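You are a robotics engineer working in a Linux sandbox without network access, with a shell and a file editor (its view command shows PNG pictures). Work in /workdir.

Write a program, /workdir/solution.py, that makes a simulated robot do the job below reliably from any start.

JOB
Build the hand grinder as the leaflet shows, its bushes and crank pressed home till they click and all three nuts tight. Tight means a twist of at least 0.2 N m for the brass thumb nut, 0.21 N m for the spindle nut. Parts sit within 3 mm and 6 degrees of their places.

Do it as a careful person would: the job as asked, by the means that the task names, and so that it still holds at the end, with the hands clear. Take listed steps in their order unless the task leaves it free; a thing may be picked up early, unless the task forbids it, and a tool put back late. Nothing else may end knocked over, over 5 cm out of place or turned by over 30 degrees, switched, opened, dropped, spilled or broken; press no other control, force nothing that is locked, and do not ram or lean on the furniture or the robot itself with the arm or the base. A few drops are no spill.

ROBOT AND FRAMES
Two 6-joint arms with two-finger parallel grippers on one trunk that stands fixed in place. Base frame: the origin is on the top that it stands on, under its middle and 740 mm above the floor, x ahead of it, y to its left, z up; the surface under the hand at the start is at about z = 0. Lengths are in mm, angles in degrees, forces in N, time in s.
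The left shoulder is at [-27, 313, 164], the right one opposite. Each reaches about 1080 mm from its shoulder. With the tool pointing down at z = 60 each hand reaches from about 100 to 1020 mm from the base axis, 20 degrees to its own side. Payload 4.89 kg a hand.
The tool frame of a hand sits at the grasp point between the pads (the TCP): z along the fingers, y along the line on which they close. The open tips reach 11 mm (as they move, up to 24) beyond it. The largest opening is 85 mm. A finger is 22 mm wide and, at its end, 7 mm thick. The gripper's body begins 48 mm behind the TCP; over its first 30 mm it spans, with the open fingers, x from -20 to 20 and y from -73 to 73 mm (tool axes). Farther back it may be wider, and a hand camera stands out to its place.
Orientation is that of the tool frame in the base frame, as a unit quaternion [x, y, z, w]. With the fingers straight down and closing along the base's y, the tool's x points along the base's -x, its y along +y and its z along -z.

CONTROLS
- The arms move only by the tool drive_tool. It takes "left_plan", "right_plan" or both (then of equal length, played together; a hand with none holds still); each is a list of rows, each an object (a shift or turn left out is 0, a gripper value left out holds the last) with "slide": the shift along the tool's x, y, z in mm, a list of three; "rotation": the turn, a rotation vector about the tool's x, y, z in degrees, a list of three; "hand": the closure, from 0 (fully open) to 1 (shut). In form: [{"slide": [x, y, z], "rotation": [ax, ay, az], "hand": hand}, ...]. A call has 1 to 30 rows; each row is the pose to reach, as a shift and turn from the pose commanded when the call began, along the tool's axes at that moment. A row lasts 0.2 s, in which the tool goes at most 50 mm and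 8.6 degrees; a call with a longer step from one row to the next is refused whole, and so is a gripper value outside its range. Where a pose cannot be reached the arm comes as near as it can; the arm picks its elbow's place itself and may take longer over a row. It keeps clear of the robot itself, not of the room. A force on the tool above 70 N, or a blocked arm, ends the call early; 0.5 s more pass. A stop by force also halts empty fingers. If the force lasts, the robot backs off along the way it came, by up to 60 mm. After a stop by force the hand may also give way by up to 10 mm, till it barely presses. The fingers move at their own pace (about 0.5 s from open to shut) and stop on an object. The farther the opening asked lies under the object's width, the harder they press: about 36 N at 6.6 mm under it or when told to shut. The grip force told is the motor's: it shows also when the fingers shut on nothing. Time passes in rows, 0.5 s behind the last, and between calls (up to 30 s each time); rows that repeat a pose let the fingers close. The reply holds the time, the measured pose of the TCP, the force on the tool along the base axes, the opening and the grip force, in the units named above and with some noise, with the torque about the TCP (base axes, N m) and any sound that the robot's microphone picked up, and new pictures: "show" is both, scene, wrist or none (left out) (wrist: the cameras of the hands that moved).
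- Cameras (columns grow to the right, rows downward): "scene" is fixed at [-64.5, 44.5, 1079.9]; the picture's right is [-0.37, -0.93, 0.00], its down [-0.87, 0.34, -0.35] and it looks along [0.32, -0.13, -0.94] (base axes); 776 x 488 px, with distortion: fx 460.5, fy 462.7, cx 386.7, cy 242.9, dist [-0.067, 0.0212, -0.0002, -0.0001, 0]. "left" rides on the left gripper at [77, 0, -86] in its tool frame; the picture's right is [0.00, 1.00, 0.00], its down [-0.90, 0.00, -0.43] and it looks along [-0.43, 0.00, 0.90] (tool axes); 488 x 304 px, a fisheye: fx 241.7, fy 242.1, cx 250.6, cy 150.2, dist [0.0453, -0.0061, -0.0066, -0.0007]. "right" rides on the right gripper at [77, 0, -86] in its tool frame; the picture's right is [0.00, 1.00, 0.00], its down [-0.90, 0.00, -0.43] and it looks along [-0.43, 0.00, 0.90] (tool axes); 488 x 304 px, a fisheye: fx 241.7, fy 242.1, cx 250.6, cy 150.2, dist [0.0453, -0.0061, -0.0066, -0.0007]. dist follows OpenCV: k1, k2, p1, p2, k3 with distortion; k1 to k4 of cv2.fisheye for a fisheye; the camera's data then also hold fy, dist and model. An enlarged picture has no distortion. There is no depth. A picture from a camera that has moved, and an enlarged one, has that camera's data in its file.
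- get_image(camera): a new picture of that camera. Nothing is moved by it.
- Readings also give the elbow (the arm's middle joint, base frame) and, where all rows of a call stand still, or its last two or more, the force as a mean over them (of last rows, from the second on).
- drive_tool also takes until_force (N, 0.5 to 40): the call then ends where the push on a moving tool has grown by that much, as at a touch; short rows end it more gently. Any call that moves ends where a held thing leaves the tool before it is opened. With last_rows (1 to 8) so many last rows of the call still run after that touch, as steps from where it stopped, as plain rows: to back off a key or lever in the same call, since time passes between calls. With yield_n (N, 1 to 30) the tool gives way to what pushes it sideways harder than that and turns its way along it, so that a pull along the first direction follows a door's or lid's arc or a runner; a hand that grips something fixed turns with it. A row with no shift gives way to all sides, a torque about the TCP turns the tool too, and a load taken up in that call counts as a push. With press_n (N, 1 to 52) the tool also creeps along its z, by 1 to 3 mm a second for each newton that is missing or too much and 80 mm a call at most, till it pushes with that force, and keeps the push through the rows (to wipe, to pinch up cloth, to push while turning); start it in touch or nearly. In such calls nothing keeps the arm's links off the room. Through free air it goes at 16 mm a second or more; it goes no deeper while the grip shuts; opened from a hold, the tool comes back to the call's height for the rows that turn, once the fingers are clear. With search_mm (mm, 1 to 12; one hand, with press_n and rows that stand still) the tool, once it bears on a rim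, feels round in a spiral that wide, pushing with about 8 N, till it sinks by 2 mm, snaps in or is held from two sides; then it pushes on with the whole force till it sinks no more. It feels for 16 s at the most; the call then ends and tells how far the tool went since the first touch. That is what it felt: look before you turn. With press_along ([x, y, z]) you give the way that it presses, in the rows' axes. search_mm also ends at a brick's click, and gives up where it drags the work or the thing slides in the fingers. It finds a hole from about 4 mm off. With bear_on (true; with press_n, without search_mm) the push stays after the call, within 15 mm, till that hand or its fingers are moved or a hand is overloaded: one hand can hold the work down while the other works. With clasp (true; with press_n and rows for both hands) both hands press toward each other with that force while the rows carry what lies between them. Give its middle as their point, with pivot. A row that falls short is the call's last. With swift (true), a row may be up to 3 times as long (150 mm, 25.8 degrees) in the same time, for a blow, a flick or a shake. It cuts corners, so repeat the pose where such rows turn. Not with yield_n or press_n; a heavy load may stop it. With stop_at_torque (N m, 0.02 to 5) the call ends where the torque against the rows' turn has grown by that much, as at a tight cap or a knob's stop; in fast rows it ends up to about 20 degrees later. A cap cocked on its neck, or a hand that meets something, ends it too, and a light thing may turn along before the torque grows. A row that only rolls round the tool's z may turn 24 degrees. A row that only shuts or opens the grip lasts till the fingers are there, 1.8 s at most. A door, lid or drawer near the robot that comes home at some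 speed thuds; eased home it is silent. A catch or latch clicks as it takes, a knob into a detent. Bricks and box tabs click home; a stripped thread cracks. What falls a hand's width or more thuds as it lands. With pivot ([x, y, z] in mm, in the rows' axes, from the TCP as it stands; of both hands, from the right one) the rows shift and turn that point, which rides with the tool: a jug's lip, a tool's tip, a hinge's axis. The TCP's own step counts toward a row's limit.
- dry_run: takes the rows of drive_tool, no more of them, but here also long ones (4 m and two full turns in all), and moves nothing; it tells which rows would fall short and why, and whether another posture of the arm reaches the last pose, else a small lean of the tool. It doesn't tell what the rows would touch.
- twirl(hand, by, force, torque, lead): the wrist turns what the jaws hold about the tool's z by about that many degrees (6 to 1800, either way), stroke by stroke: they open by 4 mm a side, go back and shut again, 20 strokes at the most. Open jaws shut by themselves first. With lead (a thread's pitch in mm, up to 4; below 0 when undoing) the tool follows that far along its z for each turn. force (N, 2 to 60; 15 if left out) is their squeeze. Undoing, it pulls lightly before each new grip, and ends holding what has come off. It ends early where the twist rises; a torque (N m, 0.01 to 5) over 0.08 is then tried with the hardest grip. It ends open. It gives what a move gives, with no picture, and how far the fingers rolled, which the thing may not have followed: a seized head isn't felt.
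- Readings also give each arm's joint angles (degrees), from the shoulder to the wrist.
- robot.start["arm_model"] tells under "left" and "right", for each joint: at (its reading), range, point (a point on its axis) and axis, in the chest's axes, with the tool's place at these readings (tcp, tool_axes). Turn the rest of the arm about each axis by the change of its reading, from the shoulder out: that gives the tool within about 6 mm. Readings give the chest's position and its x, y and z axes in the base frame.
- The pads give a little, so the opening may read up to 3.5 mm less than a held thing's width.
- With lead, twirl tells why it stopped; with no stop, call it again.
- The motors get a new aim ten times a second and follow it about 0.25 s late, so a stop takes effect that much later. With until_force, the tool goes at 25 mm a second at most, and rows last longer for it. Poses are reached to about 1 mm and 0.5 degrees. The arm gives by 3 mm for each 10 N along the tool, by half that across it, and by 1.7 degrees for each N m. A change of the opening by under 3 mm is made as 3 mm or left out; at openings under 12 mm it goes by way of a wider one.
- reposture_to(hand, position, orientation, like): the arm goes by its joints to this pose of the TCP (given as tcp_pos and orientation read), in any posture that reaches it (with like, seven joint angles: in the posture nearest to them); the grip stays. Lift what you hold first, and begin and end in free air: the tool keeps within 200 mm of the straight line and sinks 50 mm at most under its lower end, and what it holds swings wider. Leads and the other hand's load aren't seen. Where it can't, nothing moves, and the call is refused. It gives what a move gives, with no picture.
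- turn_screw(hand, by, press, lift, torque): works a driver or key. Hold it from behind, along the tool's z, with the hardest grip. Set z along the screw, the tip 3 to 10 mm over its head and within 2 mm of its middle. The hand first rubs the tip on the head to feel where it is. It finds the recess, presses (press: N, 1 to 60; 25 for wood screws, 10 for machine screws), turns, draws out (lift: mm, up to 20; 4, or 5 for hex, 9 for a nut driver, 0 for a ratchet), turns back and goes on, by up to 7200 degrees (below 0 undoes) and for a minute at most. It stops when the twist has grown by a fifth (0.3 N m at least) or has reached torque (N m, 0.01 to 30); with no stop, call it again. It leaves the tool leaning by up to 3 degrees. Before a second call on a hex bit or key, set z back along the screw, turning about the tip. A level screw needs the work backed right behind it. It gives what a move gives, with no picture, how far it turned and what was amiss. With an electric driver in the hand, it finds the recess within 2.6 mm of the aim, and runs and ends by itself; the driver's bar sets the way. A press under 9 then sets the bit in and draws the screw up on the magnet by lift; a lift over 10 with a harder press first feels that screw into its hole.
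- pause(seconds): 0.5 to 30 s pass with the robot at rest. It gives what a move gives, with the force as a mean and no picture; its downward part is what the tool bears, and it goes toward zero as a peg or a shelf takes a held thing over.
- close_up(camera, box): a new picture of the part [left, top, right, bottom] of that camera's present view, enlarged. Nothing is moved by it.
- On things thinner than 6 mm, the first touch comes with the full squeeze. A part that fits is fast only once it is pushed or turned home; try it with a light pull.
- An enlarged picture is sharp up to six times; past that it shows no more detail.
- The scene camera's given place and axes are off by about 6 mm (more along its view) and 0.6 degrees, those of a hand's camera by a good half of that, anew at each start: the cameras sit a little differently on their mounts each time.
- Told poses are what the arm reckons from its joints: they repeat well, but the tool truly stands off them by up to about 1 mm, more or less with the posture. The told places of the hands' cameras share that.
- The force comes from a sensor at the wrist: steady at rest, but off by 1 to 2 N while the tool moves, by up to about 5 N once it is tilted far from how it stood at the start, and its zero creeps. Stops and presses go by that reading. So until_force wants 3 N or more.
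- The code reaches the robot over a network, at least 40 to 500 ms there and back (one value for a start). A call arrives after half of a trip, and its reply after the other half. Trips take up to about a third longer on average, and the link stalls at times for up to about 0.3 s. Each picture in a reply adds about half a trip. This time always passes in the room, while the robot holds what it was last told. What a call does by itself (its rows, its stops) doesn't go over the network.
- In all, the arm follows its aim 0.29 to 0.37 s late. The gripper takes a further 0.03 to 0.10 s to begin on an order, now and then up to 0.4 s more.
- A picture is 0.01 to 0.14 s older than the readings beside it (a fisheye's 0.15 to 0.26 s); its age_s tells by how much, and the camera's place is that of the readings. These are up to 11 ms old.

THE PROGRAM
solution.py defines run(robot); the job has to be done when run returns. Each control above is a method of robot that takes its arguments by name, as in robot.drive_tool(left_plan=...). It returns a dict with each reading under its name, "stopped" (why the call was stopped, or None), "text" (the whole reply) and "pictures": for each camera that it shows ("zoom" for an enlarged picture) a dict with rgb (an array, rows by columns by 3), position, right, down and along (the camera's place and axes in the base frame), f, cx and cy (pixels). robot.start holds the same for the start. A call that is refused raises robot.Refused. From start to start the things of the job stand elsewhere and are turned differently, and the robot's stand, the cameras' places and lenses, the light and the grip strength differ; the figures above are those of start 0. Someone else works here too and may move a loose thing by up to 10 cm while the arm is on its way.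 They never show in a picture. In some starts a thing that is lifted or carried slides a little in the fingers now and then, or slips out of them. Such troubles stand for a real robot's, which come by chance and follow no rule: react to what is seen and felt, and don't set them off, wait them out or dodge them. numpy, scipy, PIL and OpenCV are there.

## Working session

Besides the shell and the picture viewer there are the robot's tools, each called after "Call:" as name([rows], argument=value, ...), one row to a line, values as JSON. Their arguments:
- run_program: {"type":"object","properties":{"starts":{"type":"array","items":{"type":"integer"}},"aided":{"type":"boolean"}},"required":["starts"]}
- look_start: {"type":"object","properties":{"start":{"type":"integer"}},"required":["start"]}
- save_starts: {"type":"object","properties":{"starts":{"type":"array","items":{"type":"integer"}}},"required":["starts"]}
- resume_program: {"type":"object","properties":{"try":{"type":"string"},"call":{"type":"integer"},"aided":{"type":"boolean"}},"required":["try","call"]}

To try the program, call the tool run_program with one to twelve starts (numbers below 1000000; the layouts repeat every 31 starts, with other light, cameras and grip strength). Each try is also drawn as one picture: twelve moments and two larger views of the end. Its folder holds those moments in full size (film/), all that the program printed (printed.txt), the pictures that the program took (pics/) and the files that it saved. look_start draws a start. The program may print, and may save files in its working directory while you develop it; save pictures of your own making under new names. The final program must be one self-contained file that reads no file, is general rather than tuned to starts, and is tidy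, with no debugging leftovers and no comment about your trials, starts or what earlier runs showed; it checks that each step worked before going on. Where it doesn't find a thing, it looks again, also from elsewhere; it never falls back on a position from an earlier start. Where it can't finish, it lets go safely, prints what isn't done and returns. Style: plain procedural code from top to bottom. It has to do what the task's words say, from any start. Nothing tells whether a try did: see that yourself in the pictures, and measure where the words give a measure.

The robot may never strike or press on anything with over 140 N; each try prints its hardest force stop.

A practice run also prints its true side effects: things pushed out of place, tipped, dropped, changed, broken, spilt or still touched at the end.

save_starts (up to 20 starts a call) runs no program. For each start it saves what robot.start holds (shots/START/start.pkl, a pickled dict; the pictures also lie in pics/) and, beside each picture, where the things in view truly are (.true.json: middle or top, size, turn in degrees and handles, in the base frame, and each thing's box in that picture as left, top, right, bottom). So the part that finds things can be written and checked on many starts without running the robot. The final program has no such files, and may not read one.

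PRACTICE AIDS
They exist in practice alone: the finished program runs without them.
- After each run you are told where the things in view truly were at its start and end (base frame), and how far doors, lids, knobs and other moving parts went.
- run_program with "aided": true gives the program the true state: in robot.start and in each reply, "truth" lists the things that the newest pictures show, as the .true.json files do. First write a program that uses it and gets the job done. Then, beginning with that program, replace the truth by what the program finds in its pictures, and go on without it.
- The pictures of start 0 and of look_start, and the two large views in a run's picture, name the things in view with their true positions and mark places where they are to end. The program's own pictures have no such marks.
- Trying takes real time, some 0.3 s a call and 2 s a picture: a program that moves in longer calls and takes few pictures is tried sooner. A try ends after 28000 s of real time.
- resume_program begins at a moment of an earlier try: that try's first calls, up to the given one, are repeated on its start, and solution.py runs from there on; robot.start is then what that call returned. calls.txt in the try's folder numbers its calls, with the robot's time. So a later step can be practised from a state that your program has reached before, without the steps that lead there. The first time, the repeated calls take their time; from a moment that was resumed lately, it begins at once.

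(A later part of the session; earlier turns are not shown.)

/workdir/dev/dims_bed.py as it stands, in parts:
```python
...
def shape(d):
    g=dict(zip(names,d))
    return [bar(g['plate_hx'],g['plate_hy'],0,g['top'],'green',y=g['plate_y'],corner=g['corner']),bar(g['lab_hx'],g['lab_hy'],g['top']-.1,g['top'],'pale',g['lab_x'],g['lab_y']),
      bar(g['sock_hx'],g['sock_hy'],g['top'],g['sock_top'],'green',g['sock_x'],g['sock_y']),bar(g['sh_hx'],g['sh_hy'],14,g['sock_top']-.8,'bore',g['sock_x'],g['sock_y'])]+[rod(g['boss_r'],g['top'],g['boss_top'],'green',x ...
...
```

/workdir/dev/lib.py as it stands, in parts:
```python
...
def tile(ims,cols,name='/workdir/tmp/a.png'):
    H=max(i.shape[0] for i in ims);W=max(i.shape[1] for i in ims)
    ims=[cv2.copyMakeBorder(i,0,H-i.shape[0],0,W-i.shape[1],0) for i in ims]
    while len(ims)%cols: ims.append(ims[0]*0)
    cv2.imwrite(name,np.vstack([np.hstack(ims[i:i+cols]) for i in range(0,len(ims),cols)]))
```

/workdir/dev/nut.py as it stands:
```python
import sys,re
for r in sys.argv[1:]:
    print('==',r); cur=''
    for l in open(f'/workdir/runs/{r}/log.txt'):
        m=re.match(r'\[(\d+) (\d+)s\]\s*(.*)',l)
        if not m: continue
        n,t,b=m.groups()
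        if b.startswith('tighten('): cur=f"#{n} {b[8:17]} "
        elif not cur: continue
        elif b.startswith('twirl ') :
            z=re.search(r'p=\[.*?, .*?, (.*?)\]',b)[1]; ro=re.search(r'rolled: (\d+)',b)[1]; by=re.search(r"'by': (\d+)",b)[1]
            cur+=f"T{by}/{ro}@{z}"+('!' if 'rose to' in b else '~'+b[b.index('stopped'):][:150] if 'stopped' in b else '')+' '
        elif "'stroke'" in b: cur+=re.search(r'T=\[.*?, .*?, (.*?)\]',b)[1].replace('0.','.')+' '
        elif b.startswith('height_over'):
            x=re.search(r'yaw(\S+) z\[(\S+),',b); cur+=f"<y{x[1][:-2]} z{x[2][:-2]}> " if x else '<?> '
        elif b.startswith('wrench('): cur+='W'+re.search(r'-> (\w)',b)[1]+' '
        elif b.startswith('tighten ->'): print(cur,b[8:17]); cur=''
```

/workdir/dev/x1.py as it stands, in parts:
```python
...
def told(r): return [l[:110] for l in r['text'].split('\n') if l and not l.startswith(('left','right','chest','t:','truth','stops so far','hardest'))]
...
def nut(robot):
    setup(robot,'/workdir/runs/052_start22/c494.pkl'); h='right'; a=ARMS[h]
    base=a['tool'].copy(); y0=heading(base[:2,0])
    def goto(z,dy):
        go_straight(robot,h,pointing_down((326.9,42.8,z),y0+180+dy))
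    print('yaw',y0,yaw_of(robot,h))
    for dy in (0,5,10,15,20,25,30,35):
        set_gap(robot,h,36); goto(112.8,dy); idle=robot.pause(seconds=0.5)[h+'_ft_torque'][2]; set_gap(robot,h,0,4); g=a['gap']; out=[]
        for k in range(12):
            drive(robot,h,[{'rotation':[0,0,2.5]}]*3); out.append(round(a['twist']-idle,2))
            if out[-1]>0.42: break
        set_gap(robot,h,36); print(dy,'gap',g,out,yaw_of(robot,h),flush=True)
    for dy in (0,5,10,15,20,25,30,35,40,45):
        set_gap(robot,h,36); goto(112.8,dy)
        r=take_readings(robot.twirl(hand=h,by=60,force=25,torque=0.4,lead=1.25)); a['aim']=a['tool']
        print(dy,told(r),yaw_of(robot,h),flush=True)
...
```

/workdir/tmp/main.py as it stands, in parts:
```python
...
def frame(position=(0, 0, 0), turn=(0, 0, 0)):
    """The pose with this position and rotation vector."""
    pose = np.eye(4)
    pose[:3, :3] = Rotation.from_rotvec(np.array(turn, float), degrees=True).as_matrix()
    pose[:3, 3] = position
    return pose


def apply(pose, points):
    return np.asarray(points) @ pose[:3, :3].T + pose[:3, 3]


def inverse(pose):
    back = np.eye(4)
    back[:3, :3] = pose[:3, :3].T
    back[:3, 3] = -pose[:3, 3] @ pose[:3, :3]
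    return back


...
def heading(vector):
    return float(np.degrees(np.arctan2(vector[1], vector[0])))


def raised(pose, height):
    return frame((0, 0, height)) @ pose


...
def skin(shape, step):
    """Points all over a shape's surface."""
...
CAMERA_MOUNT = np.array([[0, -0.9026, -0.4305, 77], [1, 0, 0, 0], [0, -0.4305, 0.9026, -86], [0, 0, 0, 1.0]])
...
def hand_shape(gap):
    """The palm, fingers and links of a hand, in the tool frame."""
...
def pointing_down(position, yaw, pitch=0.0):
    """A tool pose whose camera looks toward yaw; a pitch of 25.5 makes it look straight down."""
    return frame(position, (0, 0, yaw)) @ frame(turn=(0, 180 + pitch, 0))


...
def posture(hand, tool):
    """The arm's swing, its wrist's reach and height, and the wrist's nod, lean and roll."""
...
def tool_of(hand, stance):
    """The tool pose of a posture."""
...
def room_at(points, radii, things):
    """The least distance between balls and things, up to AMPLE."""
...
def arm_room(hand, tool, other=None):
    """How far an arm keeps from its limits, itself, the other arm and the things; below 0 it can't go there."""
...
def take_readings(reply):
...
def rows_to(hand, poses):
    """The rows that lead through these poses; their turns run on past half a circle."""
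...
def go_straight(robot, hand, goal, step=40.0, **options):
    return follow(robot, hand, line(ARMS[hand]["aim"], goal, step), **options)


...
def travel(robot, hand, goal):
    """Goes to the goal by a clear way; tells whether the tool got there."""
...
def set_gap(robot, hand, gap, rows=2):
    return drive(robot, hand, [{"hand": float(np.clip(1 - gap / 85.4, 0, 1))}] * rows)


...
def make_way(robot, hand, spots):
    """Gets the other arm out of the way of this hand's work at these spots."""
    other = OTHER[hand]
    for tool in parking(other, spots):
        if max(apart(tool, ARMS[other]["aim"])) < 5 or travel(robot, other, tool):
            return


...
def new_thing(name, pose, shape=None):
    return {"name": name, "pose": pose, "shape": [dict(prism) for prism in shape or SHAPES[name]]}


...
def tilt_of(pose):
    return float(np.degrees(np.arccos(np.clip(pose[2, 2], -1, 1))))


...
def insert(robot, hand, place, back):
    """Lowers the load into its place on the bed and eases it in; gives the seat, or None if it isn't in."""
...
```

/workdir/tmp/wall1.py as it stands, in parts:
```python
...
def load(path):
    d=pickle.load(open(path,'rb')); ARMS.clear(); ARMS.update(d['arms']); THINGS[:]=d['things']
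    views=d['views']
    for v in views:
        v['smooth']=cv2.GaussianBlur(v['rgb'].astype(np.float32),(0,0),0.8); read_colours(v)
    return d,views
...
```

Call:
resume_program(try="052_start22", call=541, aided=true)

```text
start 22: the program ran to its end; ended at 1738 s after 196 calls; force stops 0; side effects: none; picture: runs/054_start22/film.png
truly, at the start (base frame, mm): grinder bed middle [311.0, -48.0, 49.0], turned -94.0 degrees; drive gear middle [355.0, 377.0, 46.0], turned 26.0 degrees; double gear middle [490.0, 256.0, 34.0], turned -150.0 degrees; pinion spindle middle [109.0, 118.0, 56.0], turned 67.0 degrees; spacer pillar middle [450.0, -260.0, 50.0], turned -87.0 degrees; spacer pillar middle [453.0, -315.0, 50.0], turned -87.0 degrees; bridge bar middle [420.0, -92.0, 5.0], turned -91.0 degrees; steel flange middle [52.0, -196.0, 4.0], turned -80.0 degrees; small grindstone middle [156.0, -101.0, 8.0], turned 101.0 degrees; steel flange middle [181.0, -231.0, 4.0], turned -103.0 degrees; tool rest middle [292.0, -217.0, 42.0], turned 27.0 degrees; bronze bush middle [479.0, -109.0, 11.0], turned -40.0 degrees; bronze bush middle [190.0, 245.0, 11.0], turned 125.0 degrees; bronze bush middle [230.0, 166.0, 11.0], turned 164.0 degrees; brass thumb nut middle [257.0, -463.0, 7.0], turned -36.0 degrees; brass thumb nut middle [361.0, -248.0, 7.0], turned -177.0 degrees
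truly, at the end (base frame, mm): grinder bed middle [310.0, -48.0, 49.0], turned -94.0 degrees; drive gear middle [323.0, -3.0, 66.0], turned -82.0 degrees; double gear middle [319.0, -49.0, 54.0], turned 137.0 degrees; pinion spindle middle [316.0, -95.0, 76.0], turned 123.0 degrees; spacer pillar middle [312.0, -140.0, 43.0], turned -47.0 degrees; spacer pillar middle [327.0, 43.0, 43.0], turned -32.0 degrees; bridge bar middle [319.0, -49.0, 76.0], turned -95.0 degrees; steel flange middle [52.0, -196.0, 4.0], turned -80.0 degrees; small grindstone middle [156.0, -101.0, 8.0], turned 101.0 degrees; steel flange middle [181.0, -231.0, 4.0], turned -103.0 degrees; tool rest middle [292.0, -217.0, 42.0], turned 27.0 degrees; bronze bush middle [316.0, -95.0, 27.0], turned -14.0 degrees; brass thumb nut middle [326.0, 43.0, 88.0], turned -10.0 degrees; brass thumb nut middle [312.0, -140.0, 88.0], turned 161.0 degrees; spindle nut middle [253.0, -379.0, 8.0], turned 178.0 degrees; hand crank middle [461.0, -449.0, 50.0], turned 93.0 degrees
yaw -177.70568157386683 [-1.0]
0 gap 26.7 [0.2, 0.12, 0.15, 0.11, 0.03, 0.05, 0.13, 0.21, 0.36, 0.28, 0.28, 0.24] [-2.0]
5 gap 26.5 [0.31, 0.25, 0.22, 0.21, 0.18, 0.15, 0.07, -0.01, 0.05, 0.19, 0.24, 0.38] [-3.0]
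10 gap 26.0 [0.31, 0.32, 0.33, 0.31, 0.29, 0.27, 0.21, 0.17, 0.13, 0.07, 0.02, 0.13] [-4.0]
15 gap 26.5 [0.0, 0.18, 0.27, 0.32, 0.32, 0.33, 0.29, 0.28, 0.22, 0.12, 0.16, 0.09] [-5.0]
20 gap 26.7 [0.07, 0.1, -0.02, 0.05, 0.2, 0.32, 0.35, 0.34, 0.33, 0.27, 0.22, 0.22] [-6.0]
25 gap 26.7 [0.24, 0.2, 0.14, 0.12, 0.08, -0.01, 0.14, 0.22, 0.33, 0.39, 0.27, 0.31] [-7.0]
30 gap 26.5 [0.23, 0.25, 0.23, 0.18, 0.14, 0.06, 0.08, -0.08, 0.06, 0.2, 0.33, 0.36] [-8.0]
35 gap 26.0 [0.29, 0.3, 0.29, 0.21, 0.27, 0.18, 0.15, 0.12, 0.05, 0.05, 0.01, 0.13] [-8.0]
0 ['fingers rolled: 60.0', 'strokes: 1'] [-8.0]
5 ['fingers rolled: 60.0', 'strokes: 3'] [-9.0]
10 ['fingers rolled: 7.0', 'strokes: 2', 'stopped: the twist at the wrist rose to the torque asked for'] [-9.0]
15 ['fingers rolled: 7.0', 'strokes: 2', 'stopped: the twist at the wrist rose to the torque asked for'] [-9.0]
20 ['fingers rolled: 60.0', 'strokes: 1'] [-9.0]
25 ['fingers rolled: 60.0', 'strokes: 2'] [-9.0]
30 ['fingers rolled: 60.0', 'strokes: 1'] [-9.0]
35 ['fingers rolled: 60.0', 'strokes: 3'] [-10.0]
40 ['fingers rolled: 7.0', 'strokes: 2', 'stopped: the twist at the wrist rose to the torque asked for'] [-10.0]
45 ['fingers rolled: 7.0', 'strokes: 2', 'stopped: the twist at the wrist rose to the torque asked for'] [-10.0]
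todo 7 robot 1738s real 329s cpu 1s pics 0
```

```bash
cd /workdir; python - <<'E'
L=[l.split() for l in open('runs/051_start27/calls.txt')]
i0=next(i for i,l in enumerate(L) if 'twirl' in l) if any('twirl' in l for l in L) else None
print(len(L),i0)
ab={'drive_tool':'d','dry_run':'?','close_up':'C','twirl':'T','get_image':'g','pause':'p'}
s=''
for i,l in enumerate(L):
    if i>=(i0 or len(L)-500)-45:
        if i%50==0: s+=f'\n[{l[0]} {l[1]}s]'
        s+=ab.get(l[-1],l[-1])
print(s)
E
cat runs/051_start27/printed.txt | sort | uniq -c; ls runs/051_start27/pics | grep png | tail -90 | tr '\n' ' '
```

```text
1546 611
dd?dCCdddddddC?dC?dCd?d??Cdddd?dCC
[601 1171.3s]dddddCd?dCdTTTddC?dC?ddC?dC?dC?dC?ddC?ddC?ddC?dCd?
[651 1520.2s]d??Cdddd?ddC?dC?ddC?dC????ddC?ddC?dCddddddd?dC?dC?
[701 1643.8s]dCddddddd?dC?dC?dCddddddd?ddCddddd?d?dC?dC?dddd?dd
[751 1741.9s]??Cdddd?dCCddddddd?dCCddddddd?dCCddddddd?dCCdddddd
[801 1846.6s]dd?ddCddddd?dd?dddC?dC?ddd?dd??Cdddd?dCCddddddd?dd
[851 1959.8s]dCCddddddd?dCCddddddd?dCCddddddd?ddCddddd?dd?ddC?d
[901 2064.2s]Cd?d??Cdddd?dCCddddddd?dC?ddC?dCddddddd?dC?dC?dCdd
[951 2168.9s]ddddd?dC?dC?dCddddddd?dCddddd?d?dC?dC?dddd?d??Cddd
[1001 2270.0s]d?dCC?dCCddddddd?dCCddddddd?dCCddddddd?ddCddddd?dd
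[1051 2375.6s]?ddC?ddCd?d??Cdddd?dCCddddddd?dC?ddC?dCddddddd?dC?
[1101 2477.3s]dC?dCddddddd?dC?dC?dCddddddd?ddCddddd?d?dC?dC?dddd
[1151 2577.4s]?dd??Cdddd?ddCCddddddd?ddCCddddddd?dCCddddddd?ddCC
[1201 2694.1s]ddddddd?dddCddddd?dC?ddC?dddd?ddd??Cdddd?dCCdddddd
[1251 2812.2s]d?ddC?ddC?dCddddddd?dC?dC?dCddddddd?dC?dC?dCdddddd
[1301 2904.3s]d?ddCdddd?dC?ddC?dddd?dd??Cdddd?ddCCddddddd?dCCddd
[1351 3013.5s]dddd?dCCddddddd?dCCddddddd?ddCddddd?dC?dC?ddd?ddd?
[1401 3117.8s]?Cdddd?dCCddddddd?dC?dddC?dCddddddd?dC?dC?dCdddddd
[1451 3214.0s]d?dC?dC?dCddddddd?ddCdddd?dC?dCd?dddd?dd??Cdddd?dC
[1501 3318.6s]C?dCCddddddd?dCCddddddd?dCCddddddd?dddCddddd?d
      1 Stopped: the thumb nut doesn't go into its place. Not done: thumb nut, thumb nut, flange, stone, flange, spindle nut, tool rest, crank.
      1 The drive gear isn't in its place yet.
      1 The pinion isn't in its place yet.
     12 The thumb nut isn't in its place yet.
518_zoom.png 523_zoom.png 528_zoom.png 531_zoom.png 535_zoom.png 538_zoom.png 541_zoom.png 548_zoom.png 552_zoom.png 560_zoom.png 563_zoom.png 566_zoom.png 570_zoom.png 573_zoom.png 579_zoom.png 582_zoom.png 588_zoom.png 596_zoom.png 597_zoom.png 605_zoom.png 608_zoom.png 611_zoom.png 617_zoom.png 624_zoom.png 625_zoom.png 634_zoom.png 637_zoom.png 640_zoom.png 646_zoom.png 653_zoom.png 654_zoom.png 661_zoom.png 665_zoom.png 674_zoom.png 677_zoom.png 681_zoom.png 684_zoom.png 687_zoom.png 690_zoom.png 694_zoom.png 698_zoom.png 702_zoom.png 705_zoom.png 712_zoom.png 720_zoom.png 723_zoom.png 727_zoom.png 730_zoom.png 737_zoom.png 742_zoom.png 745_zoom.png 755_zoom.png 758_zoom.png 761_zoom.png 771_zoom.png 774_zoom.png 777_zoom.png 789_zoom.png 799_zoom.png 802_zoom.png 813_zoom.png 820_zoom.png 821_zoom.png 832_zoom.png 833_zoom.png 843_zoom.png 844_zoom.png 854_zoom.png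 855_zoom.png 867_zoom.png 881_zoom.png 884_zoom.png 894_zoom.png 901_zoom.png 902_zoom.png 914_zoom.png 915_zoom.png 926_zoom.png 927_zoom.png 937_zoom.png 938_zoom.png 949_zoom.png 961_zoom.png 964_zoom.png 971_zoom.png 978_zoom.png 979_zoom.png 989_zoom.png 993_zoom.png 996_zoom.png 
```

```bash
cd /workdir; sed -n '600,624p' runs/051_start27/calls.txt | tr '\n' ';'; python - <<'E'
import glob,json,cv2,sys,numpy as np
sys.path.insert(0,'/workdir/dev')
from lib import tile
L=[l.split() for l in open('runs/051_start27/calls.txt')]
cs=[int(l[0]) for l in L if l[-1]=='close_up']
fs=sorted(glob.glob('runs/051_start27/pics/*_zoom.png'),key=lambda f:int(f.split('/')[-1].split('_')[0]))
print(len(cs),len(fs))
ims=[]
for c,f in zip(cs,fs):
    if 598<c<632:
        im=cv2.imread(f); im=cv2.resize((255*(im/255.)**0.7).astype(np.uint8),(420,420)); cv2.putText(im,str(c),(5,20),0,0.7,(0,255,255),2); ims.append(im)
tile(ims[:9],3)
E
```

```text
600 1169.8 s close_up;601 1171.3 s drive_tool;602 1172.8 s drive_tool;603 1174.4 s drive_tool;604 1175.9 s drive_tool;605 1177.6 s drive_tool;606 1177.8 s close_up;607 1180.1 s drive_tool;608 1180.4 s dry_run;609 1182.1 s drive_tool;610 1182.3 s close_up;611 1184.8 s drive_tool;612 1249.9 s twirl;613 1312.7 s twirl;614 1446.6 s twirl;615 1448.4 s drive_tool;616 1450.1 s drive_tool;617 1450.3 s close_up;618 1451.2 s dry_run;619 1454.5 s drive_tool;620 1454.8 s close_up;621 1455.7 s dry_run;622 1461.0 s drive_tool;623 1464.2 s drive_tool;624 1464.4 s close_up;293 293
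```

View /workdir/tmp/a.png

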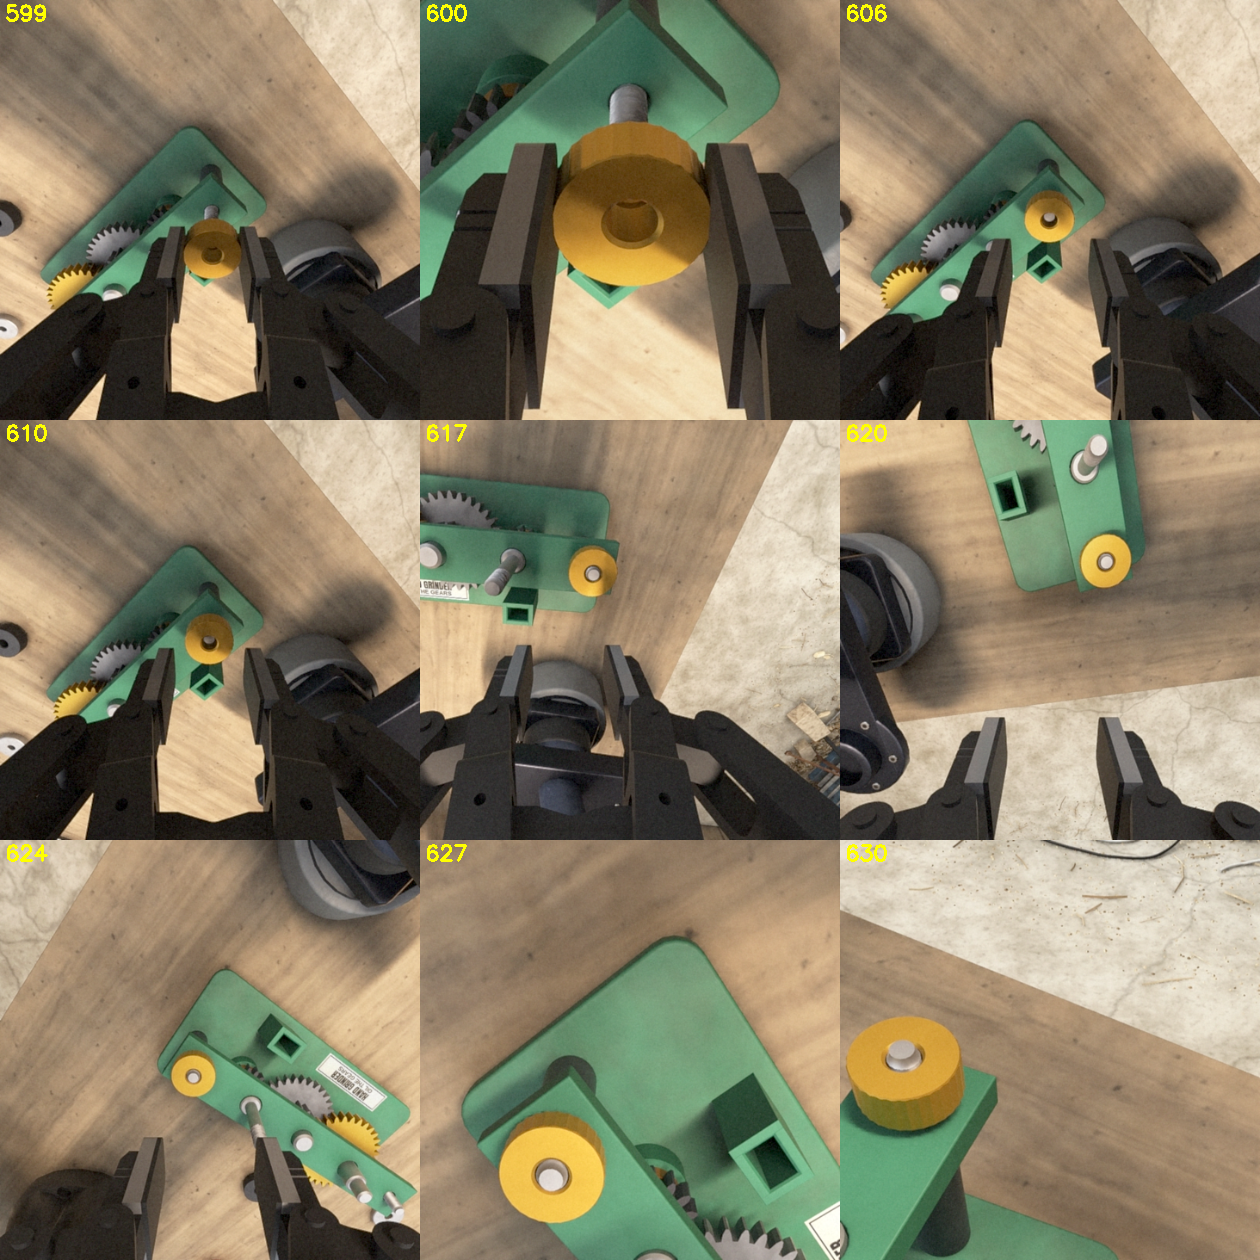

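```bash
cd /workdir; python - <<'E'
import glob,json,cv2,sys,numpy as np
sys.path.insert(0,'/workdir/dev')
from lib import *
L=[l.split() for l in open('runs/051_start27/calls.txt')]
cs=[int(l[0]) for l in L if l[-1]=='close_up']
fs=sorted(glob.glob('runs/051_start27/pics/*_zoom.png'),key=lambda f:int(f.split('/')[-1].split('_')[0]))
for c,f in zip(cs,fs):
    if c in(606,610,617):
        j=json.load(open(f[:-3]+'json'))
        if c==606: print(j)
        T=np.eye(4); T[:3,3]=j['position']; T[:3,:3]=np.array([j['right'],j['down'],j['along']]).T
        tool=T@inverse(CAMERA_MOUNT); print(c,tool[:3,3],tilt_of(tool),heading(tool[:2,0]))
        if c in(610,617):
            im=cv2.imread(f); px={610:(210,218),617:(173,153)}[c]; px=np.array(px)*im.shape[0]/420
            ray=T[:3,:3]@np.r_[(px-(j['cx'],j['cy']))/j['f'],1]; z=102 if c==610 else 95
            print('nut at',T[:3,3]+ray*(z-T[2,3])/ray[2])
# room between the hand and the spindle while twirling on the stud
sp=[new_thing('pinion',frame((46,0,20.2)))]
for z in (113,112,111,110,109):
    print(z,[round(min(room_at(apply(pointing_down((92,0,z),y),skin(hand_shape(g),1.5)),0,sp) for y in range(0,180,6)),1) for g in (26.6,34,40.5,45)])
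E
python dev/nut.py 052_start143 052_start2[4679] 052_start5[12468] | grep thumb | cut -c1-170
```

```text
{'position': [-58.7, -196.0, 245.3], 'right': [-0.6897, 0.7241, 0.0054], 'down': [0.652, 0.6177, 0.4398], 'along': [0.3151, 0.3068, -0.8981], 'f': 339.7, 'cx': 241.8, 'cy': 239.7, 'age_s': 0.192}
606 [  -2.621 -141.954  160.099] 179.4809098457048 -136.3992223453264
610 [  -1.708 -140.944  145.242] 180.0 -137.96805904805848
nut at [  -5.198 -142.103  102.   ]
617 [  20.625 -136.543  151.058] 179.77428066000738 -78.34191909203413
nut at [  12.602 -175.139   95.   ]
113 [np.float64(1.8), np.float64(2.4), np.float64(-0.3), np.float64(-1.7)]
112 [np.float64(0.8), np.float64(1.4), np.float64(-0.3), np.float64(-2.3)]
111 [np.float64(-0.2), np.float64(0.4), np.float64(-0.3), np.float64(-2.3)]
110 [np.float64(-0.2), np.float64(-0.4), np.float64(-0.3), np.float64(-2.3)]
109 [np.float64(-1.2), np.float64(-0.6), np.float64(-0.3), np.float64(-2.3)]
#490 thumb nut <y73 z88> T1800/1010@118.5 T1800/900@114.5 T1066/485@113.4! <y44 z81>  -> True  
#556 thumb nut <y116 z88> T1800/1040@117.4 T1800/900@113.5 T778/448@112.7! <y89 z81>  -> True  Traceback (most recent call last):
  File "/workdir/dev/nut.py", line 4, in <module>
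    for l in open(f'/workdir/runs/{r}/log.txt'):
             ~~~~^^^^^^^^^^^^^^^^^^^^^^^^^^^^^^
FileNotFoundError: [Errno 2] No such file or directory: '/workdir/runs/052_start2[4679]/log.txt'
```

```bash
cd /workdir; python - <<'E'
s=open('dev/x1.py').read()
a=s.index("    for dy in (0,5,10,15,20,25,30,35):"); b=s.index("def peg")
s=s[:a]+'''    def roll(): return round(posture(h,a['tool'])[5])
    go_straight(robot,h,raised(a['aim'],120))
    for dy,by in ((0,100),(0,150),(0,170),(0,310),(60,170),(-60,170),(-100,170),(None,100),(None,100)):
        if dy is not None: goto(230,dy)
        r0=roll()
        try: r=take_readings(robot.twirl(hand=h,by=by,force=15,torque=0.3,lead=1.25)); a['aim']=a['tool']
        except robot.Refused as e: print('refused',e); break
        print(r0,by,'->',roll(),told(r),[k for k in r if 'roll' in k],flush=True)
    for hh in SIDE:
        make_way(robot,hh,[np.array([0,-141.,0])])
        t=pointing_down((-2,-141,180),-138+180); t=tool_of(hh,np.r_[posture(hh,t)[:5],0])
        set_gap(robot,hh,40); print(hh,'travel',travel(robot,hh,t),posture(hh,t),heading(t[:2,0]))
        for z in (120,111):
          for sg in (1,-1):
            ps=[raised(t,z-180)@frame(turn=(0,0,sg*k)) for k in range(0,181,15)]
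            print(z,sg,[round(arm_room(hh,p)) for p in ps],robot.dry_run(**{hh+'_plan':rows_to(hh,ps)})['text'][:200].replace(chr(10),' '))
'''+s[b:]
open('dev/x1.py','w').write(s)
E
```

```text
(no output)
```

Call:
resume_program(try="052_start22", call=541)

```text
start 22: the program ran to its end; ended at 1423 s after 34 calls; force stops 0; side effects: none; picture: runs/055_start22/film.png
truly, at the start (base frame, mm): grinder bed middle [311.0, -48.0, 49.0], turned -94.0 degrees; drive gear middle [355.0, 377.0, 46.0], turned 26.0 degrees; double gear middle [490.0, 256.0, 34.0], turned -150.0 degrees; pinion spindle middle [109.0, 118.0, 56.0], turned 67.0 degrees; spacer pillar middle [450.0, -260.0, 50.0], turned -87.0 degrees; spacer pillar middle [453.0, -315.0, 50.0], turned -87.0 degrees; bridge bar middle [420.0, -92.0, 5.0], turned -91.0 degrees; steel flange middle [52.0, -196.0, 4.0], turned -80.0 degrees; small grindstone middle [156.0, -101.0, 8.0], turned 101.0 degrees; steel flange middle [181.0, -231.0, 4.0], turned -103.0 degrees; tool rest middle [292.0, -217.0, 42.0], turned 27.0 degrees; bronze bush middle [479.0, -109.0, 11.0], turned -40.0 degrees; bronze bush middle [190.0, 245.0, 11.0], turned 125.0 degrees; bronze bush middle [230.0, 166.0, 11.0], turned 164.0 degrees; brass thumb nut middle [257.0, -463.0, 7.0], turned -36.0 degrees; brass thumb nut middle [361.0, -248.0, 7.0], turned -177.0 degrees
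truly, at the end (base frame, mm): grinder bed middle [310.0, -48.0, 49.0], turned -94.0 degrees; drive gear middle [323.0, -3.0, 66.0], turned -82.0 degrees; double gear middle [319.0, -49.0, 54.0], turned 137.0 degrees; pinion spindle middle [316.0, -95.0, 76.0], turned 123.0 degrees; spacer pillar middle [312.0, -140.0, 43.0], turned -47.0 degrees; spacer pillar middle [327.0, 43.0, 43.0], turned -32.0 degrees; bridge bar middle [319.0, -49.0, 76.0], turned -95.0 degrees; steel flange middle [52.0, -196.0, 4.0], turned -80.0 degrees; small grindstone middle [156.0, -101.0, 8.0], turned 101.0 degrees; steel flange middle [181.0, -231.0, 4.0], turned -103.0 degrees; tool rest middle [292.0, -217.0, 42.0], turned 27.0 degrees; bronze bush middle [316.0, -95.0, 27.0], turned -14.0 degrees; bronze bush middle [323.0, -3.0, 27.0], turned 90.0 degrees; brass thumb nut middle [327.0, 43.0, 88.0], turned -1.0 degrees; brass thumb nut middle [312.0, -141.0, 88.0], turned 161.0 degrees; spindle nut middle [253.0, -379.0, 8.0], turned 178.0 degrees
othing'] ['fingers rolled']
143 100 -> 143 ['fingers rolled: 0.0', 'strokes: 0', 'stopped: the jaws are shut, and hold nothing'] ['fingers rolled']
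143 100 -> 143 ['fingers rolled: 0.0', 'strokes: 0', 'stopped: the jaws are shut, and hold nothing'] ['fingers rolled']
left travel False [-82.573 548.278 422.      0.     -0.     -0.   ] 97.42738382657936
120 1 [-34, -34, -34, -34, -34, -34, -34, -34, -34, -34, -34, -34, -36] left hand would fall short: row 1, 2, 3, 4, 5, 6, 7, 8, 9, 10, 11, 12, 13 (row 1: the arm would meet the robot's body; short by 27.0 mm and 4.0 degrees; no clear posture reaches the last pose from her
120 -1 [-34, -34, -34, -34, -34, -34, -34, -34, -34, -34, -34, -34, -36] left hand would fall short: row 1, 2, 3, 4, 5, 6, 7, 8, 9, 10, 11, 12, 13 (row 1: the arm would meet the robot's body; short by 27.0 mm and 4.0 degrees; no clear posture reaches the last pose from her
111 1 [-34, -34, -34, -34, -34, -34, -34, -34, -34, -34, -34, -34, -36] left hand would fall short: row 1, 2, 3, 4, 5, 6, 7, 8, 9, 10, 11, 12, 13 (row 1: the arm would meet the robot's body; short by 30.0 mm and 4.0 degrees; no clear posture reaches the last pose from her
111 -1 [-34, -34, -34, -34, -34, -34, -34, -34, -34, -34, -34, -34, -36] left hand would fall short: row 1, 2, 3, 4, 5, 6, 7, 8, 9, 10, 11, 12, 13 (row 1: the arm would meet the robot's body; short by 30.0 mm and 4.0 degrees; no clear posture reaches the last pose from her
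right travel True [ 74.569 252.446 422.     -0.     -0.     -0.   ] -105.43084618690631
120 1 [27, 27, 27, 27, 27, 27, 27, 27, 27, 24, 12, 9, -36] right hand would fall short: row 13 (row 13: joint 6 at its end (1 is at the shoulder); short by 2.0 mm and 4.0 degrees; another posture of the arm reaches the last pose)
120 -1 [27, 27, 27, 27, 27, 27, 27, 27, 27, 27, 27, 9, -36] right hand would fall short: row 13 (row 13: joint 6 at its end (1 is at the shoulder); short by 2.0 mm and 4.0 degrees; another posture of the arm reaches the last pose)
111 1 [27, 27, 27, 27, 27, 27, 27, 27, 27, 24, 12, 9, -36] right hand would fall short: row 13 (row 13: joint 6 at its end (1 is at the shoulder); short by 2.0 mm and 4.0 degrees; another posture of the arm reaches the last pose)
111 -1 [27, 27, 27, 27, 27, 27, 27, 27, 27, 27, 27, 9, -36] right hand would fall short: row 13 (row 13: joint 6 at its end (1 is at the shoulder); short by 2.0 mm and 4.0 degrees; another posture of the arm reaches the last pose)
todo 7 robot 1422s real 24s cpu 2s pics 0
```

```bash
cd /workdir; python dev/nut.py $(ls runs | grep -E '^0(4[3-8]|52)' | while read r; do [ -f runs/$r/log.txt ] && echo $r; done) 2>/dev/null | grep thumb | python -c "
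import sys,re,numpy as np
zs=[];n=0;late=0
for l in sys.stdin:
    n+=1; first=re.split(r' <y',l)[1] if ' <y' in l else ''
    m=re.findall(r'T\d+/(\d+)@([\d.]+)(!?)',first)
    if m and m[-1][2]: zs.append(float(m[-1][1]))
    else: late+=1; print(l[:200].strip())
print(n,late,np.percentile(zs,[0,5,25,50,75,95,100]))
"; python dev/nut.py $(ls runs | grep -E '^0(48|52)' | while read r; do [ -f runs/$r/log.txt ] && echo $r; done) 2>/dev/null | grep spindle | cut -c1-260 | head -24; cat dev/ed.py
```

```text
#491 thumb nut <y148 z88> T1800/1070@116.1 T1527/900@111.9 T318/318@110.6 <y117 z81> <y117 z81> T346/161@111.4! <y120 z81>  -> True
#409 thumb nut <y-38 z88> T1800/1050@117.2 T1800/900@114.7 T1124/421@114.6 <y-68 z81> <y-68 z81> T180/42@111.4! <y-69 z81>  -> True
#440 thumb nut <y22 z88> T1800/1060@115.2 T1268/900@111.4 T180/180@110.4 <y51 z81> <y51 z81> T231/184@111.1! <y-7 z81>  -> True
#502 thumb nut <y-64 z88> T1800/1060@116.4 T1614/900@111.8 T289/289@111.3 T180/180@111.0 <y-93 z81> <y-93 z81> T404/137@112.3! <y-89 z81>  -> True
#466 thumb nut <y3 z88> T1800/1040@115.6 T1383/900@111.5 T202/203@110.2 <y15 z81> <y15 z81> T750/170@113.3! <y-24 z81>  -> True
#539 thumb nut <y88 z88> T1800/1050@115.7 T1412/900@112.3 T433/433@110.2 <y60 z81> <y60 z81> T634/33@112.9! <y59 z81>  -> True
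#423 thumb nut <y-64 z88> T1800/1060@115.3 T1297/900@112.1 T375/376@111.0 T180/121@141.7~stopped: the force on the tool changed by as much as was asked; the commanded pose is now the measured one', 'f
#466 thumb nut <y166 z88> T1800/1040@115.5 T1354/900@112.3 T433/433@111.6 T231/232@111.2 T180/180@111.4 <y133 z81> <y133 z81> T606/355@112.5 T490/236@112.1! <y130 z81>  -> True
#748 thumb nut <y-78 z88> T1800/1070@115.4 T1326/900@111.5 T202/203@110.5 <y-96 z81> <y-96 z81> T634/377@112.6 T519/520@111.0 T180/180@111.0 <y-114 z81> <y-114 z81> T462/150@111.6! <y-114 z81>  -> Tru
#550 thumb nut <y-114 z88> T1800/1060@116.2 T1556/900@112.1 T375/376@110.6 <y-146 z81> <y-146 z81> T375/7@112.2! <y-146 z81>  -> True
#563 thumb nut <y24 z88> T1800/1090@115.2 T1268/900@111.6 T231/232@110.7 <y-3 z81> <y-3 z81> T548/548@111.6 T231/232@110.9 T180/180@111.2 <y-8 z81> <y-8 z81> T490/491@111.6 T231/164@111.5! <y-10 z81>
#573 thumb nut <y22 z88> T1800/1060@114.5 T1066/900@111.1 T180/180@111.0 <y46 z81> <y46 z81> T519/519@112.7 <y-7 z81> <y-7 z81> T462/414@112.5! <y-5 z81>  -> True
#510 thumb nut <y-61 z88> T1800/1040@115.5 T1354/900@111.8 T289/289@111.6 <y-91 z81> <y-91 z81> T346/347@110.7 <y-93 z81> <y-93 z81> T634/592@112.8 <y-96 z81> <y-96 z81> T375/376@111.8 <y-97 z81>  ->
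#635 thumb nut <y-154 z88> T1800/1020@116.3 T1585/900@113.3 T721/556@111.2 T180/180@110.7 <y175 z81> <y175 z81> T519/178@112.4! <y173 z81>  -> True
#388 thumb nut <y-63 z88> T1800/1040@116.7 T1700/900@112.9 T606/545@110.5 .05 .03 .06 .05 .07 .02 -.05 -.07 -.02 -.02 -.01 .01 WF <y-97 z81> <y-97 z81> T548/428@111.6! <y-99 z81>  -> True
#700 thumb nut <y89 z88> T1800/1050@115.9 T1470/900@111.9 T318/318@110.7 .17 .14 .1 .1 .11 .11 .06 .04 .03 .06 .01 -.01 WF <y57 z81> <y57 z81> T663/426@113.1 .17 .15 .31 .2 .3 .16 .28 .31 WT <y53 z81>
#533 thumb nut <y-65 z88> T1800/1050@115.5 T1354/900@111.1 T180/180@110.7 .06 .2 -.02 .07 .01 .01 -.15 .02 .03 -.01 .06 .03 WF <y-99 z81> <y-99 z81> T346/0@112.3! <y-99 z81>  -> True
#410 thumb nut <y-87 z88> T1800/1050@117.4 T1800/900@114.2 T980/477@114.2 .18 .18 .14 .16 .18 .18 .06 .13 .05 .14 .06 .09 .11 .1 .09 .04 .05 .08 -.02 .06 .05 .06 .04 .02 .05 .01 -.03 -.09 .02 .04 -.01
#494 thumb nut <y168 z88> T1800/1060@115.5 T1354/900@111.9 T318/318@110.9 T180/180@110.7 .19 .19 .16 .2 .2 .19 .22 .21 .24 .25 .26 .23 WF <y133 z81> <y133 z81> T462/203@111.7! <y132 z81>  -> True
#445 thumb nut <y-45 z88> T1800/1060@117.6 T1800/900@115.6 T1383/477@115.3 .0 .1 .09 -.01 .11 .06 .03 -.04 -.1 -.04 .0 -.06 .01 -.03 -.01 -.03 -.05 .0 -.01 -.03 .01 -.07 .04 -.01 .09 -.06 .03 -.07 .01
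#769 thumb nut <y104 z88> T1800/1050@116.4 T1614/900@113.4 T750/750@112.6 T519/475@112.7 .19 .23 .14 .14 .19 .12 .1 .13 .16 .13 .11 .12 .11 .04 .08 .08 .1 .13 .12 .05 .01 .05 .07 -.02 -.02 .05 .07 .03
#528 thumb nut <y-34 z88> T1800/1080@116.2 T1556/900@113.3 T721/721@111.3 T180/180@110.6 .15 .09 .18 .13 .07 .08 .02 .1 .15 .07 .11 .06 WF <y-69 z81> <y-69 z81> T490/181@112.0! <y-70 z81>  -> True
#464 thumb nut <y-167 z88> T1800/1060@116.6 T1671/900@112.3 T433/433@110.9 T180/180@110.5 <y161 z81> <y161 z81> T750/17@113.5! <y161 z81>  -> True
#623 thumb nut <y84 z88> T1800/1060@116.0 T1498/900@112.6 T519/498@110.6 <y56 z81> <y56 z81> T692/9@113.2! <y56 z81>  -> True
#541 thumb nut <y-120 z88> T1800/1050@117.2 T1800/900@114.7 T1124/655@113.6 T807/761@113.4 <y-155 z81> <y-155 z81> T346/347@110.9 T180/81@121.1~stopped: the grip shut on nothing']  <y-157 z81> <y-157
#641 thumb nut <y-179 z88> T1800/1060@115.9 T1470/900@112.4 T462/459@110.6 <y150 z81> <y150 z81> T375/376@111.3 T180/93@110.3! <y147 z81>  -> True
#570 thumb nut <y-117 z88> T1800/1060@116.2 T1556/900@112.0 T346/347@110.8 T180/180@110.3 <y-148 z81> <y-148 z81> T433/433@112.4 <y-151 z81> <y-151 z81> T231/186@110.7! <y-152 z81>  -> True
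#714 thumb nut <y79 z88> T1800/1040@117.5 T1800/900@114.6 T1095/476@113.6 T807/535@112.9 T606/540@111.5 <y42 z81> <y42 z81> T634/321@113.0! <y41 z81>  -> True
#421 thumb nut <y30 z88> T1800/1040@116.5 T1642/900@113.0 T634/635@111.1 T180/180@111.1 <y-3 z81> <y-3 z81> T663/91@112.9! <y2 z81>  -> True
#485 thumb nut <y33 z88> T1800/1060@115.7 T1412/900@112.0 T346/347@110.7 <y3 z81> <y3 z81> T490/491@111.5 T202/136@111.1! <y-1 z81>  -> True
107 30 [110.6  110.98 111.5  112.4  113.4  114.6  115.3 ]
#741 spindle n <?> T1800/1040@151.8 T1528/900@149.9 T981/900@148.7 T635/636@148.8 <?> .1 .3 .18 .21 .62 WT <?>  -> True  
#645 spindle n <y-154 z123> T1800/1040@151.3 T1384/900@147.8 T376/376@146.1 <y47 z115> .09 .2 .33 .2 .55 WT <y-82 z115>  -> True  
#624 spindle n <?> T1800/1050@150.1 T1038/900@147.8 T376/376@146.1 <?> .07 .2 .26 .32 WT <?>  -> True  
#937 spindle n <?> T1800/1040@149.5 T866/866@145.8 <?> .04 .04 .04 .03 .04 .02 .03 .03 .04 .03 .04 .08 .24 .26 .45 WT <?>  -> True  
#731 spindle n <?> T1800/1060@150.0 T1010/900@147.1 T180/180@146.4 <?> .04 .02 .03 .02 .05 .14 .32 .15 .39 WT <?>  -> True  
#795 spindle n <?> T1800/1050@149.9 T981/900@147.9 T405/405@147.6 T318/319@147.8 <?> .12 .18 .43 WT <?>  -> True  
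#713 spindle n <?> T1800/1050@149.0 T722/722@146.6 T180/180@146.4 <?> .02 .01 .03 .04 .02 .02 .01 .02 .02 .01 .01 .09 .19 .15 .52 WT <?>  -> True  
#874 spindle n <?> T1800/1060@150.3 T1096/900@149.1 T750/751@148.5 T578/578@148.7 <?> .11 .17 .32 .49 WT <?>  -> True  
#761 spindle n <?> T1800/1050@150.9 T1269/900@148.7 T635/636@147.2 T203/204@147.1 <?> .15 .22 .35 .4 WT <?>  -> True  
#1128 spindle n <?> T1800/1040@150.0 T1010/900@147.0 T180/180@146.2 <?> .03 .02 .05 .01 .04 .1 .17 .35 .35 WT <?>  -> True  
#936 spindle n <?> T1800/1050@149.7 T923/900@146.6 T180/180@146.0 <?> .01 .01 .03 .07 .16 .3 .31 .36 WT <?>  -> True  
#778 spindle n <y50 z123> T1800/1040@152.1 T1614/900@149.0 T722/722@148.0 T434/434@148.1 <y-168 z115> .18 .25 .29 .47 WT <y95 z115>  -> True  
#930 spindle n <?> T1800/1040@154.5 T1800/900@151.8 T1528/0@156.9~stopped: the grip shut on nothing']  <?> .0 .0 .0 .03 .02 .01 .01 -.01 .0 .0 .01 .01 .09 .21 .06 .43 WT <?>  -> True  
#968 spindle n <y-176 z123> T1800/1050@150.9 T1269/900@149.1 T750/751@148.0 T434/434@148.7 <y-68 z115> .2 .16 .27 .4 WT <y-171 z115>  -> True  
#791 spindle n <?> T1800/1050@149.2 T779/780@146.7 T180/180@146.4 <?> .02 .03 .02 .01 .02 .02 .02 .02 .03 .08 .11 .3 .4 WT <?>  -> True  
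#719 spindle n <?> T1800/1040@149.9 T981/900@146.5 T180/180@146.0 <?> -.06 -.06 -.06 -.06 -.04 .04 .16 .31 .36 WT <?>  -> True  
#875 spindle n <?> T1800/1050@149.4 T837/837@146.7 T180/180@146.3 <?> .02 .03 .03 .01 .02 .01 .06 .12 .24 .32 .39 WT <?>  -> True  
#634 spindle n <y98 z123> T1800/1050@150.1 T1038/900@148.2 T491/492@147.2 T203/204@147.4 <y-28 z115> .1 .12 .07 .27 .27 WT <y-141 z115>  -> True  
#668 spindle n <?> T1800/1050@150.7 T1211/900@147.9 T405/405@147.5 T290/290@148.1 <?> .17 .17 .35 .46 WT <?>  -> True  
#745 spindle n <y152 z123> T1800/1050@151.0 T1298/910@148.1 T462/463@147.7 T347/348@147.7 <?> .1 .21 .41 WT <?>  -> True  
#879 spindle n <?> T1800/1050@150.2 T1067/900@147.3 T232/232@146.3 <?> .0 .04 .05 .21 .32 .45 WT <?>  -> True  
#645 spindle n <?> T1800/1040@151.4 T1413/900@148.3 T520/520@147.2 T203/204@147.2 <?> .15 .18 .38 .52 WT <?>  -> True  
def sub(path,a,b,n=1):
    s=open('/workdir/'+path).read(); assert s.count(a)==n,(path,a,s.count(a)); open('/workdir/'+path,'w').write(s.replace(a,b))
```

```bash
cd /workdir; ls; wc -l src/*; cat src/*.py | md5sum; md5sum tmp/solution_v2.py; cat solution.py
```

```text
__pycache__
dev
log.txt
pics
runs
shots
solution.py
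src
start0
tmp
   197 src/10_shapes.py
   101 src/20_arm.py
   154 src/30_fit.py
   359 src/40_move.py
    90 src/50_measure.py
   283 src/52_find.py
    97 src/54_room.py
   318 src/56_watch.py
   198 src/60_grasp.py
   546 src/70_steps.py
    37 src/90_run.py
  2380 total
ffb503809bd087bbb4014e8a84b511f4  -
ffb503809bd087bbb4014e8a84b511f4  tmp/solution_v2.py
import sys; sys.path.insert(0,'/workdir/dev')
import drv,x1
def run(robot): drv.run(robot,x1.main)
```

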